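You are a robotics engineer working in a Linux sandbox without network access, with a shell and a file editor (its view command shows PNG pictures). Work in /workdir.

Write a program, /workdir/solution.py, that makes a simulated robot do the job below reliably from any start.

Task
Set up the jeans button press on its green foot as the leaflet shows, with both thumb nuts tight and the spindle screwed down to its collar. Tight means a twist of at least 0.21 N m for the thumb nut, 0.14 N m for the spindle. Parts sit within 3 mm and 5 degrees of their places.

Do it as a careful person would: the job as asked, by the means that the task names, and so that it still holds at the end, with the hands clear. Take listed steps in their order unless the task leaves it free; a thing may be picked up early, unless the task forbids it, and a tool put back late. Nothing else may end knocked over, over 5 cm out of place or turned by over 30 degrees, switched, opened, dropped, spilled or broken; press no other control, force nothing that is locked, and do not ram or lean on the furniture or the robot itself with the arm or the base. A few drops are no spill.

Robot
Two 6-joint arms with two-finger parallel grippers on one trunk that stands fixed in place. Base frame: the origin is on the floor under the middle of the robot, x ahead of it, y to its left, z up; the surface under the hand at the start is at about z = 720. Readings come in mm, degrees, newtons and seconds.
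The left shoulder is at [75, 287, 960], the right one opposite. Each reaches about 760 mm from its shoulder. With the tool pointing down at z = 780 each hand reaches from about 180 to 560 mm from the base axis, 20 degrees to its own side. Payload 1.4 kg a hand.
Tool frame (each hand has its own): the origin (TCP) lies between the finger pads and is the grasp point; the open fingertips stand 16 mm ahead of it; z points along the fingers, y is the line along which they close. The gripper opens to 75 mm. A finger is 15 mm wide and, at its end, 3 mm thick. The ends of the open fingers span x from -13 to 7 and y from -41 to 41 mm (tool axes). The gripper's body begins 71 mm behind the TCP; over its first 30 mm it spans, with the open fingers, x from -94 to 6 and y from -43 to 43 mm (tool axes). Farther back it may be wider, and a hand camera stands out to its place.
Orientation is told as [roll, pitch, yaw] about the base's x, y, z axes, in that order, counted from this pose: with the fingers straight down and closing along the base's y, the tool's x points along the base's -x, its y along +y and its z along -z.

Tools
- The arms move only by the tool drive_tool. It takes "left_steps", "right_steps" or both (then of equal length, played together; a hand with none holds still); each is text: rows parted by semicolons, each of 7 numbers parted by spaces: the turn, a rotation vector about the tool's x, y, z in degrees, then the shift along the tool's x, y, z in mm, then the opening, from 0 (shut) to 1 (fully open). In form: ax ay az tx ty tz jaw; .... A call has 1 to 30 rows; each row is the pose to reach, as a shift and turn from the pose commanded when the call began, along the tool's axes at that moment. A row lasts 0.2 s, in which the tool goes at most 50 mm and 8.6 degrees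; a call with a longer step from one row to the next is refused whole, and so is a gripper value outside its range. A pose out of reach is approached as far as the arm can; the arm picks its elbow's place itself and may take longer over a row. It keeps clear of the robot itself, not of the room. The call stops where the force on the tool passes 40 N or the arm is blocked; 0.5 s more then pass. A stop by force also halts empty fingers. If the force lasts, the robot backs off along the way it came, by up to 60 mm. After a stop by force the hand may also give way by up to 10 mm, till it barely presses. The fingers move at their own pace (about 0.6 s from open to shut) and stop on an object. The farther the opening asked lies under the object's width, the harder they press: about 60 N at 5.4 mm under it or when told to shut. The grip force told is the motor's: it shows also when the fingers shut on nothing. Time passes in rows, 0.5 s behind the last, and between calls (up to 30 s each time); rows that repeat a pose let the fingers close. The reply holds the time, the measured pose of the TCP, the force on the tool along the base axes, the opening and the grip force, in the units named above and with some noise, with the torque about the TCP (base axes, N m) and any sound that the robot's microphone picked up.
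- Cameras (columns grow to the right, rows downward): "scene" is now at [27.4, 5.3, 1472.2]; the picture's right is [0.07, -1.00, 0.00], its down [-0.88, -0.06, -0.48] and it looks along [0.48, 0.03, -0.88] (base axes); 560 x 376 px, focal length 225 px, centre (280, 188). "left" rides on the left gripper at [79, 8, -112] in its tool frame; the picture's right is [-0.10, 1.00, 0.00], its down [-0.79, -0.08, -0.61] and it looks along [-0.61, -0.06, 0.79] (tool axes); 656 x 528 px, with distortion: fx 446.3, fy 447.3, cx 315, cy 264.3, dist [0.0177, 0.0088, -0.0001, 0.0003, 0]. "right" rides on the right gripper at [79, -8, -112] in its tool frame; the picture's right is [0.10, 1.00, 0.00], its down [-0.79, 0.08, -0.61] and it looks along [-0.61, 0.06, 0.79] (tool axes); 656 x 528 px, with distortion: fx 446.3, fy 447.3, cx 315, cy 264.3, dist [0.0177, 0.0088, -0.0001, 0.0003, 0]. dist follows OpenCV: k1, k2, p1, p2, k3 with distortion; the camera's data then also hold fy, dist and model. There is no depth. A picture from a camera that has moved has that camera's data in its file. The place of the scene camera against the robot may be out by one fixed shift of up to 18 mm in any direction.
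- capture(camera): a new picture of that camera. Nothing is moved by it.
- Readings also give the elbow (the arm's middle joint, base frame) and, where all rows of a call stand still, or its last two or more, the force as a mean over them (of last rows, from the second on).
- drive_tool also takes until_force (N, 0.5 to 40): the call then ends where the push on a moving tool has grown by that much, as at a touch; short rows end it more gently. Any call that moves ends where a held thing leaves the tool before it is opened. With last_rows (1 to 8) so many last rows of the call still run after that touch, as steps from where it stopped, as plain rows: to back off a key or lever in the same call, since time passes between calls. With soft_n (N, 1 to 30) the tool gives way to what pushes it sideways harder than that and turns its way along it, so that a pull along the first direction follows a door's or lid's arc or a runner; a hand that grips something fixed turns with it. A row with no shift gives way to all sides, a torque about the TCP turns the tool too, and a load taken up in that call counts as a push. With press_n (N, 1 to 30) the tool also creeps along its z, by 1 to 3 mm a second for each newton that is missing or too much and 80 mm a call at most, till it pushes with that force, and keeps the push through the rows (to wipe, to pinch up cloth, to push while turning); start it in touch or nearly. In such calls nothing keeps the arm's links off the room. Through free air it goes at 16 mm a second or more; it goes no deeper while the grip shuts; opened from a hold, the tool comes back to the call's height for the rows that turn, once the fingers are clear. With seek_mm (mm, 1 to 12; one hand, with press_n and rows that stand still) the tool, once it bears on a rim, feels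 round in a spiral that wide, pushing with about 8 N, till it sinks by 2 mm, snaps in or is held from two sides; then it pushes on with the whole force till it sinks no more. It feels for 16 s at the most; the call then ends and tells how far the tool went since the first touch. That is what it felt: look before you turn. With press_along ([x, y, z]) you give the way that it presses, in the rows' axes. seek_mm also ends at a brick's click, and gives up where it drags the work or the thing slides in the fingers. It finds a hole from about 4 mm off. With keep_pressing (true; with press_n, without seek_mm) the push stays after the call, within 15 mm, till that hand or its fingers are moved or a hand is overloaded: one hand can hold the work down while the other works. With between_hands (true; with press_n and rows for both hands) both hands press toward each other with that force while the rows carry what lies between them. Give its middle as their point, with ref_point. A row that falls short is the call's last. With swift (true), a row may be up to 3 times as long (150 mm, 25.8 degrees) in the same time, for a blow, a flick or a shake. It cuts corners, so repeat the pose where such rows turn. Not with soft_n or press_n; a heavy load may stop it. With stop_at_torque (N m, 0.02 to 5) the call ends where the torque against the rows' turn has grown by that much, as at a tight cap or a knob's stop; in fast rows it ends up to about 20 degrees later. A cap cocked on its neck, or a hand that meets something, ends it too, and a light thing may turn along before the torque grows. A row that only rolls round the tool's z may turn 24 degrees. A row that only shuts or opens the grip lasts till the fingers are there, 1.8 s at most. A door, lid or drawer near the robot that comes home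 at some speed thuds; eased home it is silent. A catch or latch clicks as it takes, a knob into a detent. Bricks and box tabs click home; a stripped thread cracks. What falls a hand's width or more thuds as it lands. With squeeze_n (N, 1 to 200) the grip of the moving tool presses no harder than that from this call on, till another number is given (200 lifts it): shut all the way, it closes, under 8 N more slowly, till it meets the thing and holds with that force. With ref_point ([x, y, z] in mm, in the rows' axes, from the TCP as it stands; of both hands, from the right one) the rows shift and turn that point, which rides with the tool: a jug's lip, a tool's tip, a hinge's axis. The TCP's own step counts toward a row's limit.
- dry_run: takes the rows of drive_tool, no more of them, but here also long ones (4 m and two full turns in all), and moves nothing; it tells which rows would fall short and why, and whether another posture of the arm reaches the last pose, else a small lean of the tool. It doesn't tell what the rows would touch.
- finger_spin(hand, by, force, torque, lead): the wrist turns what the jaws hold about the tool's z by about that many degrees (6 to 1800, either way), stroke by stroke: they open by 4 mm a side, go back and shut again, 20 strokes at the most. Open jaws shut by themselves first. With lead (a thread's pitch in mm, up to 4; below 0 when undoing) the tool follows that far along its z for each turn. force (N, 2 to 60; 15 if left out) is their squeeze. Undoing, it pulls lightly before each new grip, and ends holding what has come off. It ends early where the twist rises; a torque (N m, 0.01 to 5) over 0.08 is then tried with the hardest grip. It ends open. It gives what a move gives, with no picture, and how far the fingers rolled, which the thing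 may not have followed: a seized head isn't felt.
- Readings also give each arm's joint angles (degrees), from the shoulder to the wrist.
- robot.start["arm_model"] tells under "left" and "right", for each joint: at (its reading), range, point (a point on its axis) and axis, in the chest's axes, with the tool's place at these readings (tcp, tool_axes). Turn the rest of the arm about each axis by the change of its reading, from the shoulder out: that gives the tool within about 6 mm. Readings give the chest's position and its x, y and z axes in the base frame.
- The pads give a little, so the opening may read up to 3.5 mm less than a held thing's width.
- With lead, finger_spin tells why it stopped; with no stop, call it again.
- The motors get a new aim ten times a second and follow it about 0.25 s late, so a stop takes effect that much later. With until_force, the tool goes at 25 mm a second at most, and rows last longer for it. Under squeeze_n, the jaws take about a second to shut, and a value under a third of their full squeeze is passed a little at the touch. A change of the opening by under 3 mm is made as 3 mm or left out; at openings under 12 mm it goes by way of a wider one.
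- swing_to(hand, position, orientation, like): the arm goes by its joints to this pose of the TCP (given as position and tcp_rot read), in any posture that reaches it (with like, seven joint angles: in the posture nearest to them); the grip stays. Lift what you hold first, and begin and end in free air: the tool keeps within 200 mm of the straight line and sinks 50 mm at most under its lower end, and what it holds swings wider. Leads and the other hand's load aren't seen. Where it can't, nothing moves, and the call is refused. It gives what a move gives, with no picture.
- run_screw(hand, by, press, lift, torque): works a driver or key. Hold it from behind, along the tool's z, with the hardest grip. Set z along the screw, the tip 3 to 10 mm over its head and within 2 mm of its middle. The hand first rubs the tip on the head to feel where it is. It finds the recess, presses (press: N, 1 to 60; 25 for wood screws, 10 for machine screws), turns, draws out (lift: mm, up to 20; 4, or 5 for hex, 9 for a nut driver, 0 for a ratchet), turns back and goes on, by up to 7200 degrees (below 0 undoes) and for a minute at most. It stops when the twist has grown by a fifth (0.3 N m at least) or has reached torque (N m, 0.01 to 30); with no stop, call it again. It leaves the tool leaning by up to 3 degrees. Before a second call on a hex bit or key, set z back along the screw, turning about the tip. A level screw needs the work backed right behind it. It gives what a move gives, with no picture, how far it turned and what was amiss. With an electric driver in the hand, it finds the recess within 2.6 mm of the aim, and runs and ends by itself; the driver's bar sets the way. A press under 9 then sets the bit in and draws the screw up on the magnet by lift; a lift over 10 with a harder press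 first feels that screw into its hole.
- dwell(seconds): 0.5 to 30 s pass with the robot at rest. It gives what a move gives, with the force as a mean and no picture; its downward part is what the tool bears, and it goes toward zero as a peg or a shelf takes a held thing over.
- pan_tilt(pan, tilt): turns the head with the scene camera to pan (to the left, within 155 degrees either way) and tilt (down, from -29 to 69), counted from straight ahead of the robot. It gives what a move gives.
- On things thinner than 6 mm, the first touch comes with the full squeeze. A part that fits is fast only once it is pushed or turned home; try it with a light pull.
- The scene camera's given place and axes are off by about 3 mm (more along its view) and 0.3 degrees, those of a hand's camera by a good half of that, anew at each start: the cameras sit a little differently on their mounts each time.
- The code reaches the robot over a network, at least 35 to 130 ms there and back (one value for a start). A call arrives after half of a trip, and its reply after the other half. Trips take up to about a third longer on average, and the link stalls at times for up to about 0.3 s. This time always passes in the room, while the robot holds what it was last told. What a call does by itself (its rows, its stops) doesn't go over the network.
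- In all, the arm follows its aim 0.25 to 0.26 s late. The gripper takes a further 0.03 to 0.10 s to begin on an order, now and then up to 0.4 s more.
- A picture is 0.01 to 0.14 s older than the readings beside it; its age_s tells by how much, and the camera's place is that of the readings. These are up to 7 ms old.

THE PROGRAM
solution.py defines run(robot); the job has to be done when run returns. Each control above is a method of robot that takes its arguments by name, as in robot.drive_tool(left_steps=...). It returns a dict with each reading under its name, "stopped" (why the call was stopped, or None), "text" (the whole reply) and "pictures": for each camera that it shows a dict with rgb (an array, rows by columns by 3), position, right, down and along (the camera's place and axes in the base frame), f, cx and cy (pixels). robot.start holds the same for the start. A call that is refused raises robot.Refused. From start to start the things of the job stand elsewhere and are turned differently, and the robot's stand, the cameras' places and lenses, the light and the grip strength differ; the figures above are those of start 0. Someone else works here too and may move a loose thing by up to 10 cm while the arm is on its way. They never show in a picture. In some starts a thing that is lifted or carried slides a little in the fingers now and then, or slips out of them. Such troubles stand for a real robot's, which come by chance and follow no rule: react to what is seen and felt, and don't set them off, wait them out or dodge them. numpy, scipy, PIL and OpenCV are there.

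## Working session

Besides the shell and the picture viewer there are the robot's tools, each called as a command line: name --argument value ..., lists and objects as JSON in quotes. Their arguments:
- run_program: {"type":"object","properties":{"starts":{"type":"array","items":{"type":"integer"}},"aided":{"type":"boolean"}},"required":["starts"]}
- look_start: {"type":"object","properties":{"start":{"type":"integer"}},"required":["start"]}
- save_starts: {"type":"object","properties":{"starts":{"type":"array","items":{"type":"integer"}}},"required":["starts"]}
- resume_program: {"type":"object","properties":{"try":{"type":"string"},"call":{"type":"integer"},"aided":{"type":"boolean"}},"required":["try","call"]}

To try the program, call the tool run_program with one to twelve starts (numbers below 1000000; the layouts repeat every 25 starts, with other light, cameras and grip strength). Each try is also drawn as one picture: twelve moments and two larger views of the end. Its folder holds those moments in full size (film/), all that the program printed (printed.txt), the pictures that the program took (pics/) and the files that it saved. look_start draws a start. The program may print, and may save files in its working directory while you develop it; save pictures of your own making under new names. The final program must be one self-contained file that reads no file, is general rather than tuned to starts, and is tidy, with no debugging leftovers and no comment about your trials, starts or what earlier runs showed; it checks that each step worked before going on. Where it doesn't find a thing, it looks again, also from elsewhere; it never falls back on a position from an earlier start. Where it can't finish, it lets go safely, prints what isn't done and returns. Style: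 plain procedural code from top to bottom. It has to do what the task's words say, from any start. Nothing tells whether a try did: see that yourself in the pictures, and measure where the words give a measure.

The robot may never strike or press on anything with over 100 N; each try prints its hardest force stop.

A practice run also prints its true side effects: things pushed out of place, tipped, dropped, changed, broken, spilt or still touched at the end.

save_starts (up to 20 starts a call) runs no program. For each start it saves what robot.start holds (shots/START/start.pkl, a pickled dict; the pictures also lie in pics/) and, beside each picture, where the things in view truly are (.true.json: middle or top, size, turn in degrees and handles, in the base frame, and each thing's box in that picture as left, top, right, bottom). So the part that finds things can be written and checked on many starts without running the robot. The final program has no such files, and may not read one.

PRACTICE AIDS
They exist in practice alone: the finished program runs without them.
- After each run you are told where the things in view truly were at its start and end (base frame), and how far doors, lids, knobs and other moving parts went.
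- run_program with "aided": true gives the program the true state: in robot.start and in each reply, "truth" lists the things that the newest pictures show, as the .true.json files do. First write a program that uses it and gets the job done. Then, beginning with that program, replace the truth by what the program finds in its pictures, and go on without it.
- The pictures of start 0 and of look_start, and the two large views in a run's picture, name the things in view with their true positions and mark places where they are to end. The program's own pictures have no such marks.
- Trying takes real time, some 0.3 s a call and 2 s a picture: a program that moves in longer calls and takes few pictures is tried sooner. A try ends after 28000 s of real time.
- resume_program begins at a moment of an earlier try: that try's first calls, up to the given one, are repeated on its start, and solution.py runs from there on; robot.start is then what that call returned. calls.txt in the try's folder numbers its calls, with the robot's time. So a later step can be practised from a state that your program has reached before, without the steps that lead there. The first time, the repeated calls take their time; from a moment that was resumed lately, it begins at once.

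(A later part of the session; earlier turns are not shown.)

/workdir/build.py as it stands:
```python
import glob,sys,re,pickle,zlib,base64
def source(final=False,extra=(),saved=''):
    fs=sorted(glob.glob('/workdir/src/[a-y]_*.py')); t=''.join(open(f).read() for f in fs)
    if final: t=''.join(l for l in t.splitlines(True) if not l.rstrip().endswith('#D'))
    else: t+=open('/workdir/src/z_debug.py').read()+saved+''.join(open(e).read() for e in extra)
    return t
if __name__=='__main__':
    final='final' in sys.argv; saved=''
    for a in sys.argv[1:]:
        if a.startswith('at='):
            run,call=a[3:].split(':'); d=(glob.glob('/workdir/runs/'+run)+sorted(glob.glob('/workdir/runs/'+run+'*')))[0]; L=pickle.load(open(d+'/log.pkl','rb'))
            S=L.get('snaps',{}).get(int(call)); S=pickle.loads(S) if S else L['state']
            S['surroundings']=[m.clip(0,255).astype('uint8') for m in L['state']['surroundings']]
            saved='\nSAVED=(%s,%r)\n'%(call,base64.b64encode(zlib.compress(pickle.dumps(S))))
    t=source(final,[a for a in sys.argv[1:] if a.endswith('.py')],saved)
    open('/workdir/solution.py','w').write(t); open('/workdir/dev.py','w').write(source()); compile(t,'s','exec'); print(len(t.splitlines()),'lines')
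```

```bash
cd /workdir && python3 build.py >/dev/null; python3 show.py 039_start9 320 327 340 347; f(){ sed 's/np.float64//g' runs/039_start$1/debug.txt; }
f 10 | grep -A150 "FITTED bridge" | grep -v "down \|in hand\|twist" | cut -c1-170 | head -75
```

```text
[350 483] FITTED bridge 0
[352 487] survey nut 0.88 [610. -69.] nut 0.87 [ 558. -281.] full b 0.86 [ 497. -157.] plate  0.74 [664. 250.]
[352 487] plan {'ease': 0.66, 'name': 'nut', 'hand': 'right', 'tilt': 35, 'yaw': 0.0, 'seat_yaw': 94.38}
[356 495]   near 0.91 [((0.86), 102), ((0.87), 103)] [612.4 -65.5 719.8] [ 2.1  3.1 -0.2 -0.   0.  -0. ]
[359 498]   near 0.89 [((0.77), 91), ((0.77), 91)] [611.2 -67.1 719.6] [-1.2 -1.6 -0.2 -0.  -0.   0. ]
[363 505]   gripped 27.1 25.9 [-1.3  0.7 -0.5 -0.3 -0.1  0.4]
[369 514]   press 0.9 76 [ 2.6  0.6 -0.9  0.   0.   0.1]
[373 519]   press 0.92 97 [ 0.2 -0.1  0.4 -0.  -0.   0. ]
[373 519]    lined [ 0.7 -1.1 -0.2 -0.1 -0.1 -0.1]
[377 523]   press 0.92 103 [-0.2  0.4 -0.2 -0.  -0.  -0. ]
[377 523]    lined [-0.9 -0.4 -4.3 -0.1  0.   0.2]
[379 526]   blocked rise 12.84 xy [0.2 2.1] lag [ 0.1 -0.   0.8 -1.   0.6 -0.1] T 0.02 F 3.8 gap 27.1 25.8
[380 530] turned rise 1.71 xy [11.6  0. ] lag [0.7 1.2 1.5 2.5 1.4 0.1] T 0.08 F 0.0 gap 26.5 27.4
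[381 532] pulled rise 4.26 xy [12.7  4.1] lag [ 0.4  0.3 -0.1  0.7  0.5  0.1] T 0.01 F -1.5 gap 26.5 27.0
[383 533]   press 0.56 10 [-0.3  0.2 -0.  -0.  -0.  -0. ]
[386 536] strokes right 50 104.38 -35.62
[389 544]   press 0.91 49 [ 0.8 -0.2  0.6  0.  -0.   0. ]
[389 544]   seen nut 0.16 19 [-0.1  0.4  6.4  0.   0.2  0. ] TRUE []
[391 546]   press 0.87 47 [ 0.3  0.  -0.1  0.   0.   0. ]
[391 546]   seen nut 0.13 15 [-0.1  0.7  6.5 -0.4 -0.4 -0. ] TRUE []
[391 546] TROUBLE nut it is not to be seen in its place []
[396 555]   press 0.74 67 [-0.1 -0.3  0.9  0.   0.  -0. ]
[396 555]   seen nut 0.06 7 [-0.5  0.6 -1.4 -0.2 -0.2 -0. ] TRUE []
[398 559] survey nut 0.89 [723.  22.] nut 0.87 [ 558. -281.] full b 0.86 [ 497. -158.] plate  0.74 [664. 250.]
[398 559] plan {'ease': 0.61, 'name': 'nut', 'hand': 'right', 'tilt': 35, 'yaw': 350.0, 'seat_yaw': 94.38}
[402 566]   near 0.88 [((0.87), 103), ((0.87), 103)] [ 564.4 -277.9  719.3] [ 6.8  2.8 -0.7 -0.   0.   0. ]
[405 570]   near 0.91 [((0.76), 90), ((0.75), 89)] [ 563.2 -277.4  718.6] [-1.2  0.5 -0.7 -0.   0.   0. ]
[410 579]   gripped 26.6 26.2 [-0.2 -1.3  1.1  0.5 -0.1  0.6]
[416 587]   press 0.89 75 [ 2.6  0.9 -0.5  0.1  0.   0.1]
[420 592]   press 0.95 104 [-0.3 -0.8  0.  -0.   0.  -0. ]
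[420 592]    lined [0.3 0.7 1.5 0.  0.  0.1]
[421 593]   blocked rise 12.04 xy [-0.4  2.1] lag [ 0.   1.2  0.4 -0.8  0.5  0.3] T 0.0 F 5.5 gap 26.6 25.7
[422 597] turned rise 11.64 xy [ 5.4 -0.4] lag [ 0.3  2.6 -0.   1.9  1.4 -0.4] T 0.06 F 3.0 gap 26.6 25.9
[423 599] pulled rise 12.96 xy [6.3 0.7] lag [ 0.3 -0.7  0.7 -0.2  0.2 -0.1] T 0.01 F -1.5 gap 26.6 26.4
[425 600]   press 0.74 20 [-0.5  0.3 -0.  -0.  -0.1 -0. ]
[431 609]   press 0.92 105 [-0.5 -1.1 -0.1  0.  -0.  -0.1]
[431 609]    lined [ 2.2 -0.6 -0.9 -0.  -0.   0.1]
[434 612]   press 0.92 98 [-0.4 -0.4 -0.  -0.   0.  -0.1]
[434 612]    lined [ 0.4  0.1  1.2  0.1  0.  -0.3]
[435 613]   blocked rise 12.92 xy [-0.2  0.7] lag [-0.1 -0.2  0.3 -1.1  0.4 -0.4] T -0.01 F 3.4 gap 26.6 25.5
[436 618] turned rise 11.61 xy [6.1 0.2] lag [ 0.3  2.1  1.1  1.   1.3 -0.7] T 0.07 F 2.8 gap 26.6 25.6
[437 619] pulled rise 14.51 xy [7.3 0.8] lag [ 0.4  0.6 -1.4  0.9  0.1 -0.4] T 0.0 F -1.1 gap 26.6 26.2
[439 620]   press 0.76 25 [ 0.1  0.1 -0.2 -0.   0.  -0. ]
[445 629]   press 0.89 96 [ 0.2  0.5  0.6  0.  -0.   0. ]
[445 629]    lined [ 0.6 -0.1  1.4  0.   0.  -0.1]
[447 632]   blocked rise 11.49 xy [-0.2  2.9] lag [ 0.1  2.1 -0.2 -0.4 -0.8  0.7] T -0.03 F 4.7 gap 26.6 26.4
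[448 636] turned rise 11.76 xy [6.8 0.1] lag [ 0.4  2.3  1.   1.3  1.4 -0.4] T 0.09 F 4.6 gap 26.6 25.9
[449 638] pulled rise 12.82 xy [6.2 0.3] lag [ 0.3 -0.4  0.6 -0.7  0.2 -0.1] T 0.02 F -2.4 gap 26.6 26.1
[451 639]   press 0.69 18 [ 0.2 -0.1  0.1  0.   0.   0. ]
[456 646]   press 0.9 95 [-0.4 -0.4 -0.4 -0.   0.  -0. ]
[456 646]    lined [ 0.6 -0.1  0.2  0.  -0.  -0.3]
[457 648]   blocked rise 12.43 xy [-0.5  0.5] lag [-0.3 -0.7  0.9 -1.3  0.6 -0.2] T 0.03 F 1.2 gap 26.6 26.5
[458 652] turned rise 12.31 xy [ 5.5 -0.4] lag [ 0.3  1.9  1.4  0.8  1.2 -0.5] T 0.04 F 5.9 gap 26.6 26.2
[459 653] pulled rise 18.27 xy [ 6.  -0.4] lag [ 0.4  0.1  0.  -0.2  0.  -0.4] T 0.01 F -1.8 gap 26.6 25.7
[461 654]   press 0.55 18 [ 0.1 -0.  -0.1  0.   0.   0. ]
[467 663]   press 0.9 95 [-0.1  0.2  0.2 -0.  -0.  -0. ]
[467 663]    lined [0.1 0.4 1.2 0.1 0.  0.1]
[469 666]   blocked rise 12.2 xy [0.9 1.7] lag [-0.2  0.1 -0.3 -0.2 -0.6 -0.1] T 0.05 F 2.8 gap 26.6 25.6
[470 670] turned rise 11.67 xy [ 5.6 -0.1] lag [ 0.3  2.   0.6  1.5  1.3 -0.8] T 0.11 F 2.0 gap 26.6 25.6
[471 672] pulled rise 18.15 xy [6.2 0.6] lag [ 0.3  0.2 -0.5  0.2  0.2 -0.2] T 0.0 F -2.4 gap 26.6 26.2
[473 673]   press 0.82 27 [-0.1 -0.1  0.2  0.   0.   0. ]
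[479 682]   press 0.89 81 [-0.   0.1 -0.3  0.   0.  -0. ]
[479 682]    lined [-1.8 -0.9 -7.5 -0.   0.1 -0.1]
[483 686]   press 0.95 98 [-0.1 -0.1 -0.1 -0.  -0.  -0. ]
[483 686]    lined [ 0.5  0.9  1.2  0.  -0.  -0.1]
[484 688]   blocked rise 12.36 xy [-0.3  1.8] lag [-0.  -0.4  0.9 -1.1 -0.2 -0.2] T 0.05 F -0.8 gap 26.6 26.0
[485 692] turned rise 11.75 xy [ 6.2 -0.9] lag [ 0.4  2.7  0.3  1.7  1.4 -0.7] T 0.03 F 4.1 gap 26.6 25.8
[486 693] pulled rise 13.58 xy [5.5 1. ] lag [ 0.2 -0.  -0.1  0.   0.2 -0.3] T 0.01 F 1.4 gap 26.6 26.0
[488 694]   press 0.69 18 [-0.1  0.   0.1 -0.  -0.  -0. ]
[490 699] TROUBLE nut its thread does not take []
[493 702]   press 0.89 94 [ 0.6 -1.2 -0.  -0.  -0.  -0.1]
[497 706]   press 0.87 89 [-0.2  0.2 -0.3  0.   0.  -0. ]
[497 706]    lined [ 0.9 -0.7 -0.1 -0.1 -0.   0.2]
[499 709]   blocked rise 11.87 xy [0.4 0.3] lag [-0.2  0.9  0.6 -1.1  0.6 -0.2] T -0.02 F 2.8 gap 26.6 25.9
[500 713] turned rise 11.47 xy [ 4.6 -0.8] lag [ 0.3  2.6 -0.5  2.1  1.1 -0.5] T 0.06 F 2.2 gap 26.6 26.2
```

View /workdir/v/a.png

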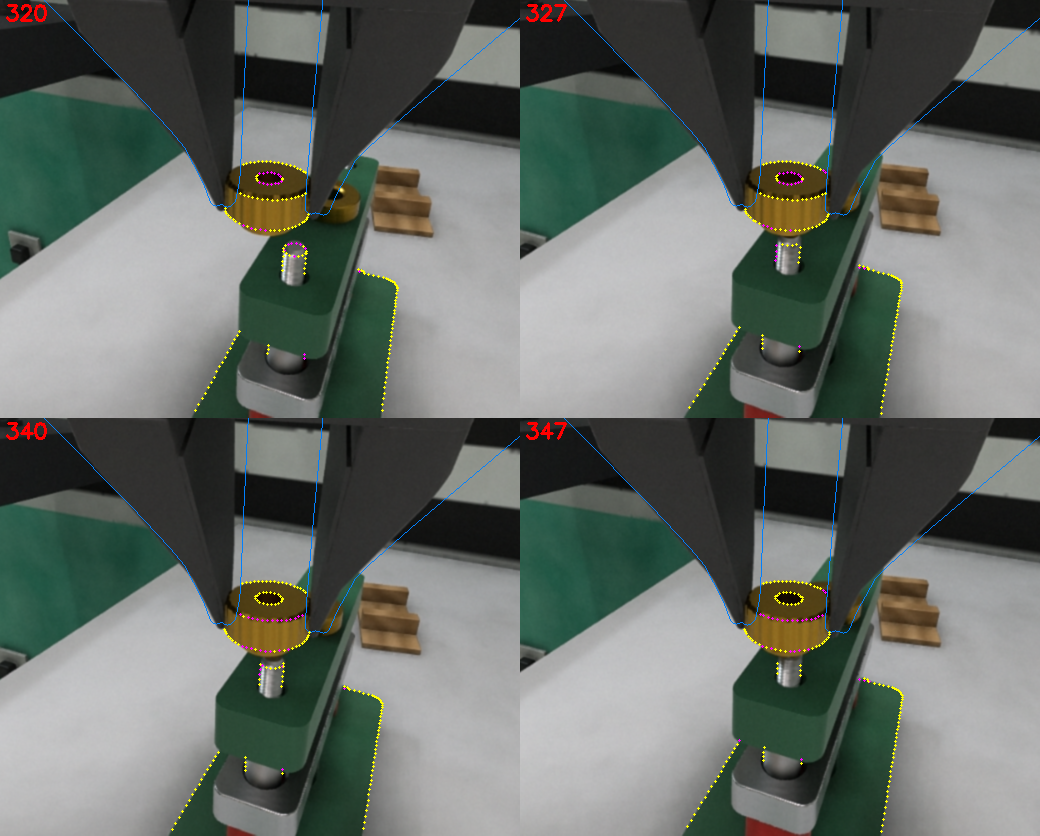

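```bash
cd /workdir && wc -l src/*.py && cat build.py
```

```text
  151 src/a_base.py
   67 src/b_models.py
  268 src/c_vision.py
   68 src/d_survey.py
   90 src/e_calib.py
  189 src/f_motion.py
  208 src/g_plan.py
  145 src/h_find.py
  149 src/i_take.py
  229 src/j_put.py
  119 src/k_screw.py
   72 src/l_run.py
   49 src/z_debug.py
 1804 total
import glob,sys,re,pickle,zlib,base64
def source(final=False,extra=(),saved=''):
    fs=sorted(glob.glob('/workdir/src/[a-y]_*.py')); t=''.join(open(f).read() for f in fs)
    if final: t=''.join(l for l in t.splitlines(True) if not l.rstrip().endswith('#D'))
    else: t+=open('/workdir/src/z_debug.py').read()+saved+''.join(open(e).read() for e in extra)
    return t
if __name__=='__main__':
    final='final' in sys.argv; saved=''
    for a in sys.argv[1:]:
        if a.startswith('at='):
            run,call=a[3:].split(':'); d=(glob.glob('/workdir/runs/'+run)+sorted(glob.glob('/workdir/runs/'+run+'*')))[0]; L=pickle.load(open(d+'/log.pkl','rb'))
            S=L.get('snaps',{}).get(int(call)); S=pickle.loads(S) if S else L['state']
            S['surroundings']=[m.clip(0,255).astype('uint8') for m in L['state']['surroundings']]
            saved='\nSAVED=(%s,%r)\n'%(call,base64.b64encode(zlib.compress(pickle.dumps(S))))
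    t=source(final,[a for a in sys.argv[1:] if a.endswith('.py')],saved)
    open('/workdir/solution.py','w').write(t); open('/workdir/dev.py','w').write(source()); compile(t,'s','exec'); print(len(t.splitlines()),'lines')
```

```bash
cd /workdir && cat src/a_base.py src/b_models.py
```

```text
"""Sets up the jeans button press in the leaflet's order.

The head camera finds the parts. Each hand camera is calibrated on the fixed foot and then
measures the parts on the table, in the fingers and on the press by fitting their edges.
Lengths are in mm, angles in degrees, poses are 4 x 4 matrices.
"""
import cv2
import numpy as np
from scipy.spatial.transform import Rotation

TABLE = 720.0
SIDE = {'left': 1, 'right': -1}
STATE = {}


class Trouble(Exception):
    """A step has not worked."""


# ---------------------------------------------------------------- poses

def turn(vector):
    return Rotation.from_rotvec(vector, degrees=True).as_matrix()


def about(axis, angle):
    c, s = np.cos(np.radians(angle)), np.sin(np.radians(angle))
    i, j = (axis + 1) % 3, (axis + 2) % 3
    R = np.eye(3)
    R[i, i], R[i, j], R[j, i], R[j, j] = c, -s, s, c
    return R


def pose(R, p):
    T = np.eye(4)
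    T[:3, :3], T[:3, 3] = R, p
    return T


def flat(x=0.0, y=0.0, z=0.0, yaw=0.0):
    return pose(about(2, yaw), [x, y, z])


def inv(T):
    return pose(T[:3, :3].T, -T[:3, :3].T @ T[:3, 3])


def apply(T, points):
    return np.asarray(points, float) @ T[:3, :3].T + T[:3, 3]


def twist(x):
    return pose(turn(x[3:]), x[:3])


def untwist(T):
    return np.r_[T[:3, 3], Rotation.from_matrix(T[:3, :3]).as_rotvec(degrees=True)]


def yaw_of(T):
    return np.degrees(np.arctan2(-T[0, 1], T[1, 1]))


def lean_of(T):
    return np.degrees(np.arccos(np.clip(T[2, 2], -1, 1)))


def wrap(angle, period=360):
    return (angle + period / 2) % period - period / 2


def apart(A, B):
    return np.hypot(*(A[:2, 3] - B[:2, 3]))


# ---------------------------------------------------------------- the arms

DOWN = np.diag([-1.0, 1.0, -1.0])
WRIST_TO_TCP = np.array([44.0, 0.0, 166.3])
UPPER_ARM = 264.0
FOREARM = np.array([245.0, 0.0, 60.0])
WRIST_LINK = 74.0
JOINT_LOW = np.array([-140, -60, 24, -80, -80, -112])
JOINT_HIGH = np.array([140, 110, 168, 80, 80, 112])
HAND_BALLS = np.array([(-21, 0, -10, 53), (-41, 0, -73, 78), (89, 0, -122, 21)], float)   # middle and radius


def other(hand):
    return 'right' if hand == 'left' else 'left'


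def arm_base(hand):
    return np.array([60.0, 300.0 * SIDE[hand], 960.0])


def heading(hand, point):
    way = point[:2] - arm_base(hand)[:2]
    return np.degrees(np.arctan2(way[1], way[0]))


def aim(yaw, tilt):
    """The tool's axes with the fingers pointing down and leaning by tilt toward yaw."""
    return about(2, yaw) @ about(1, -tilt) @ DOWN


def chain(hand, q):
    """The tool's pose, and each joint's axis and a point on it."""
    R1 = about(2, q[0])
    shoulder = arm_base(hand) + R1 @ [20, 0, 0]
    elbow = shoulder + R1 @ about(1, q[1]) @ [0, 0, UPPER_ARM]
    knuckle = elbow + R1 @ about(1, q[1] + q[2] - 90) @ FOREARM
    R4 = R1 @ about(1, q[1] + q[2] + q[3] - 180)
    wrist = knuckle - R4[:, 2] * WRIST_LINK
    R5 = R4 @ about(0, q[4])
    R = R5 @ about(2, q[5]) @ DOWN
    axes = np.array([R1[:, 2], R1[:, 1], R1[:, 1], R1[:, 1], R4[:, 0], R5[:, 2]])
    points = np.array([arm_base(hand), shoulder, elbow, knuckle, wrist, wrist])
    return pose(R, wrist + R @ WRIST_TO_TCP), axes, points


def joints(hand, T):
    """The joint angles for a tool pose, elbow up. Out of reach, the elbow is straight."""
    wrist = T[:3, 3] - T[:3, :3] @ WRIST_TO_TCP - arm_base(hand)
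    q0 = np.degrees(np.arctan2(wrist[1], wrist[0]))
    M = about(2, -q0) @ T[:3, :3] @ DOWN
    pitch = np.arctan2(M[0, 2], M[2, 2])
    out = np.hypot(wrist[0], wrist[1]) + WRIST_LINK * np.sin(pitch) - 20
    up = wrist[2] + WRIST_LINK * np.cos(pitch)
    length = np.linalg.norm(FOREARM)
    bend = np.arccos(np.clip((out ** 2 + up ** 2 - UPPER_ARM ** 2 - length ** 2) / (2 * UPPER_ARM * length), -1, 1))
    q1 = np.arctan2(out, up) - np.arctan2(length * np.sin(bend), UPPER_ARM + length * np.cos(bend))
    q2 = bend + np.arctan2(FOREARM[2], FOREARM[0])
    roll = np.arcsin(np.clip(-M[1, 2], -1, 1))
    return np.r_[q0, np.degrees([q1, q2, pitch + np.pi - q1 - q2, roll, np.arctan2(M[1, 0], M[1, 1])])]


def off_body(hand, T):
    """How far the hand stays from the robot's platform, mast and shoulder at this true tool pose."""
    read = chain(hand, joints(hand, T) - STATE['errors'][OFFSETS[hand]])[0]
    x, y, z = apply(read, HAND_BALLS[:, :3]).T
    platform = np.linalg.norm(np.maximum([x - 155, np.abs(y) - 420, z - 856], 0), axis=0)
    shoulder = np.linalg.norm(np.maximum([np.hypot(x - 63, np.abs(y) - 300) - 47, z - 1018], 0), axis=0)
    return (np.min([platform, shoulder, np.hypot(x, y) - 70], axis=0) - HAND_BALLS[:, 3]).min()


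def room(hand, T):
    """What the arm has to spare at this true tool pose: degrees in its tightest joint, or mm to the robot's body."""
    q = joints(hand, T) - STATE['errors'][OFFSETS[hand]]
    if joints(hand, T)[2] < 15:
        return -20.0
    return min((q - JOINT_LOW).min(), (JOINT_HIGH - q).min(), off_body(hand, T) - 6)

# ---------------------------------------------------------------- shapes of the parts

def prism(x, half_x, half_y, radius, z0, z1, colour, kind='solid', lobes=0.0):
    """An upright prism with rounded corners. Its kind is 'solid', 'hole' or 'cover' (edges unused)."""
    core = np.array([half_x - radius, half_y - radius], float)
    count = int(np.clip(round(radius * 1.1), 2, 18))
    bow = (np.arange(count) + 0.5) / count * np.pi / 2
    bow = np.c_[np.cos(bow), np.sin(bow)]
    rim, out = [], []
    for quarter in range(4):
        a, b = core if quarter % 2 == 0 else core[::-1]
        n = int(round(b / 1.6))
        side = np.c_[np.full(n, a + radius), ((np.arange(n) + 0.5) / max(n, 1) * 2 - 1) * b]
        R = about(2, 90 * quarter)[:2, :2]
        rim.append(np.r_[side, [a, b] + radius * bow] @ R.T)
        out.append(np.r_[np.tile([1.0, 0.0], (n, 1)), bow] @ R.T)
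    rim, out = np.vstack(rim), np.vstack(out)
    if lobes:
        rim = rim - out * lobes * (1 - np.cos(6 * np.arctan2(rim[:, 1:], rim[:, :1]))) / 2
        out = (np.roll(rim, -1, 0) - np.roll(rim, 1, 0))[:, ::-1] * [1, -1]
        out /= np.linalg.norm(out, axis=1, keepdims=True)
    return dict(at=np.array([x, 0.0]), core=core, radius=radius, z=(z0, z1), colour=colour, kind=kind,
                rim=rim + [x, 0], out=out, lobes=lobes)


def rod(x, radius, z0, z1, colour, kind='solid', lobes=0.0):
    return prism(x, radius, radius, radius, z0, z1, colour, kind, lobes)


def moved(model, x, z, yaw=0):
    """The model shifted, with its lobes turned by yaw."""
    R = about(2, yaw)[:2, :2]
    model = [dict(p, rim=p['rim'] @ R.T, out=p['out'] @ R.T) if p['lobes'] else p for p in model]
    return [dict(p, at=p['at'] + [x, 0], rim=p['rim'] + [x, 0], z=(p['z'][0] + z, p['z'][1] + z)) for p in model]


POST_X, FOOT_TOP, POST_TOP, STUD_TOP = 52.0, 22.0, 92.0, 120.0
DIE_X, SPINDLE_X, BLOCK_TOP, COLLAR_Z, REST_TOP = -45.0, 40.0, 36.0, 49.0, 22.0
MODELS = {
    'foot': [prism(0, 79.8, 39.85, 8.1, 0.6, 21.7, 'green'), prism(0, 103.6, 15.6, 2, 0.6, 6.3, 'green'),
             rod(0, 9.4, 0, 21.7, 'black', 'hole')]
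            + [rod(s * POST_X, 6.95, 21.7, 91.2, 'steel') for s in (-1, 1)]
            + [rod(s * POST_X, 3.9, 91.2, 119.6, 'steel') for s in (-1, 1)],
    'die': [rod(0, 13.8, 0.3, 13.4, 'black'), rod(0, 7.9, -13, 0, 'black')],
    'sleeve': [rod(0, 12.8, 0.3, 35.8, 'red'), rod(0, 7.5, 0, 35.8, 'black', 'hole')],
    'plate': [prism(0, 67.85, 15.85, 5.9, 0.3, 13.8, 'steel'), rod(0, 9, -12, 0, 'black', 'cover')]
             + [rod(s * POST_X, 8.5, 0, 14, 'steel', 'hole') for s in (-1, 1)],
    'bridge': [prism(0, 67.9, 15.9, 6.3, 0.3, 18, 'green'), rod(0, 13.8, 18, 25.6, 'brass'),
               rod(0, 6.3, 0, 25.6, 'black', 'hole')] + [rod(s * POST_X, 4.6, 0, 18, 'black', 'hole') for s in (-1, 1)],
    'nut': [rod(0, 13.55, 5.5, 15.6, 'brass'), rod(0, 10, 0, 5.5, 'brass', 'cover'), rod(0, 4.15, 0, 15.9, 'black', 'hole')],
    'spindle': [rod(0, 5.9, -45, 0, 'steel'), rod(0, 10.85, 0, 5, 'steel'), rod(0, 6.9, 5, 22.5, 'steel'),
                rod(0, 24.35, 22.5, 37.6, 'black', lobes=4.1)],
    'block': [prism(0, 84.8, 24.8, 3.9, 0.5, 35.7, 'wood')],
    'rest': [prism(0, 59.8, 24.8, 1, 0.3, 5.2, 'wood')] + [prism(s * 30, 5.8, 22.6, 1, 5.2, 21.8, 'wood') for s in (-1, 1)],
}
MODELS['spindle'] = moved(MODELS['spindle'], 0, 0, 30)
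POST = moved(MODELS['foot'][4::2], -POST_X, 0)
MODELS['block with spindle'] = MODELS['block'] + moved(MODELS['spindle'], SPINDLE_X, COLLAR_Z)
MODELS['full block'] = MODELS['block with spindle'] + moved(MODELS['die'][:1], DIE_X, BLOCK_TOP)
MODELS['plate on rest'] = MODELS['rest'] + moved(MODELS['plate'], 0, REST_TOP)

# Top and side colours, in a picture where the table is 170.
PAINT = {'green': ((58, 104, 76), (40, 76, 54)), 'red': ((140, 42, 42), (112, 26, 26)),
         'brass': ((185, 138, 50), (135, 98, 36)), 'wood': ((165, 122, 78), (122, 86, 52)),
         'steel': ((108, 108, 110), (100, 100, 100)), 'black': ((56, 56, 58), (36, 36, 38))}
```

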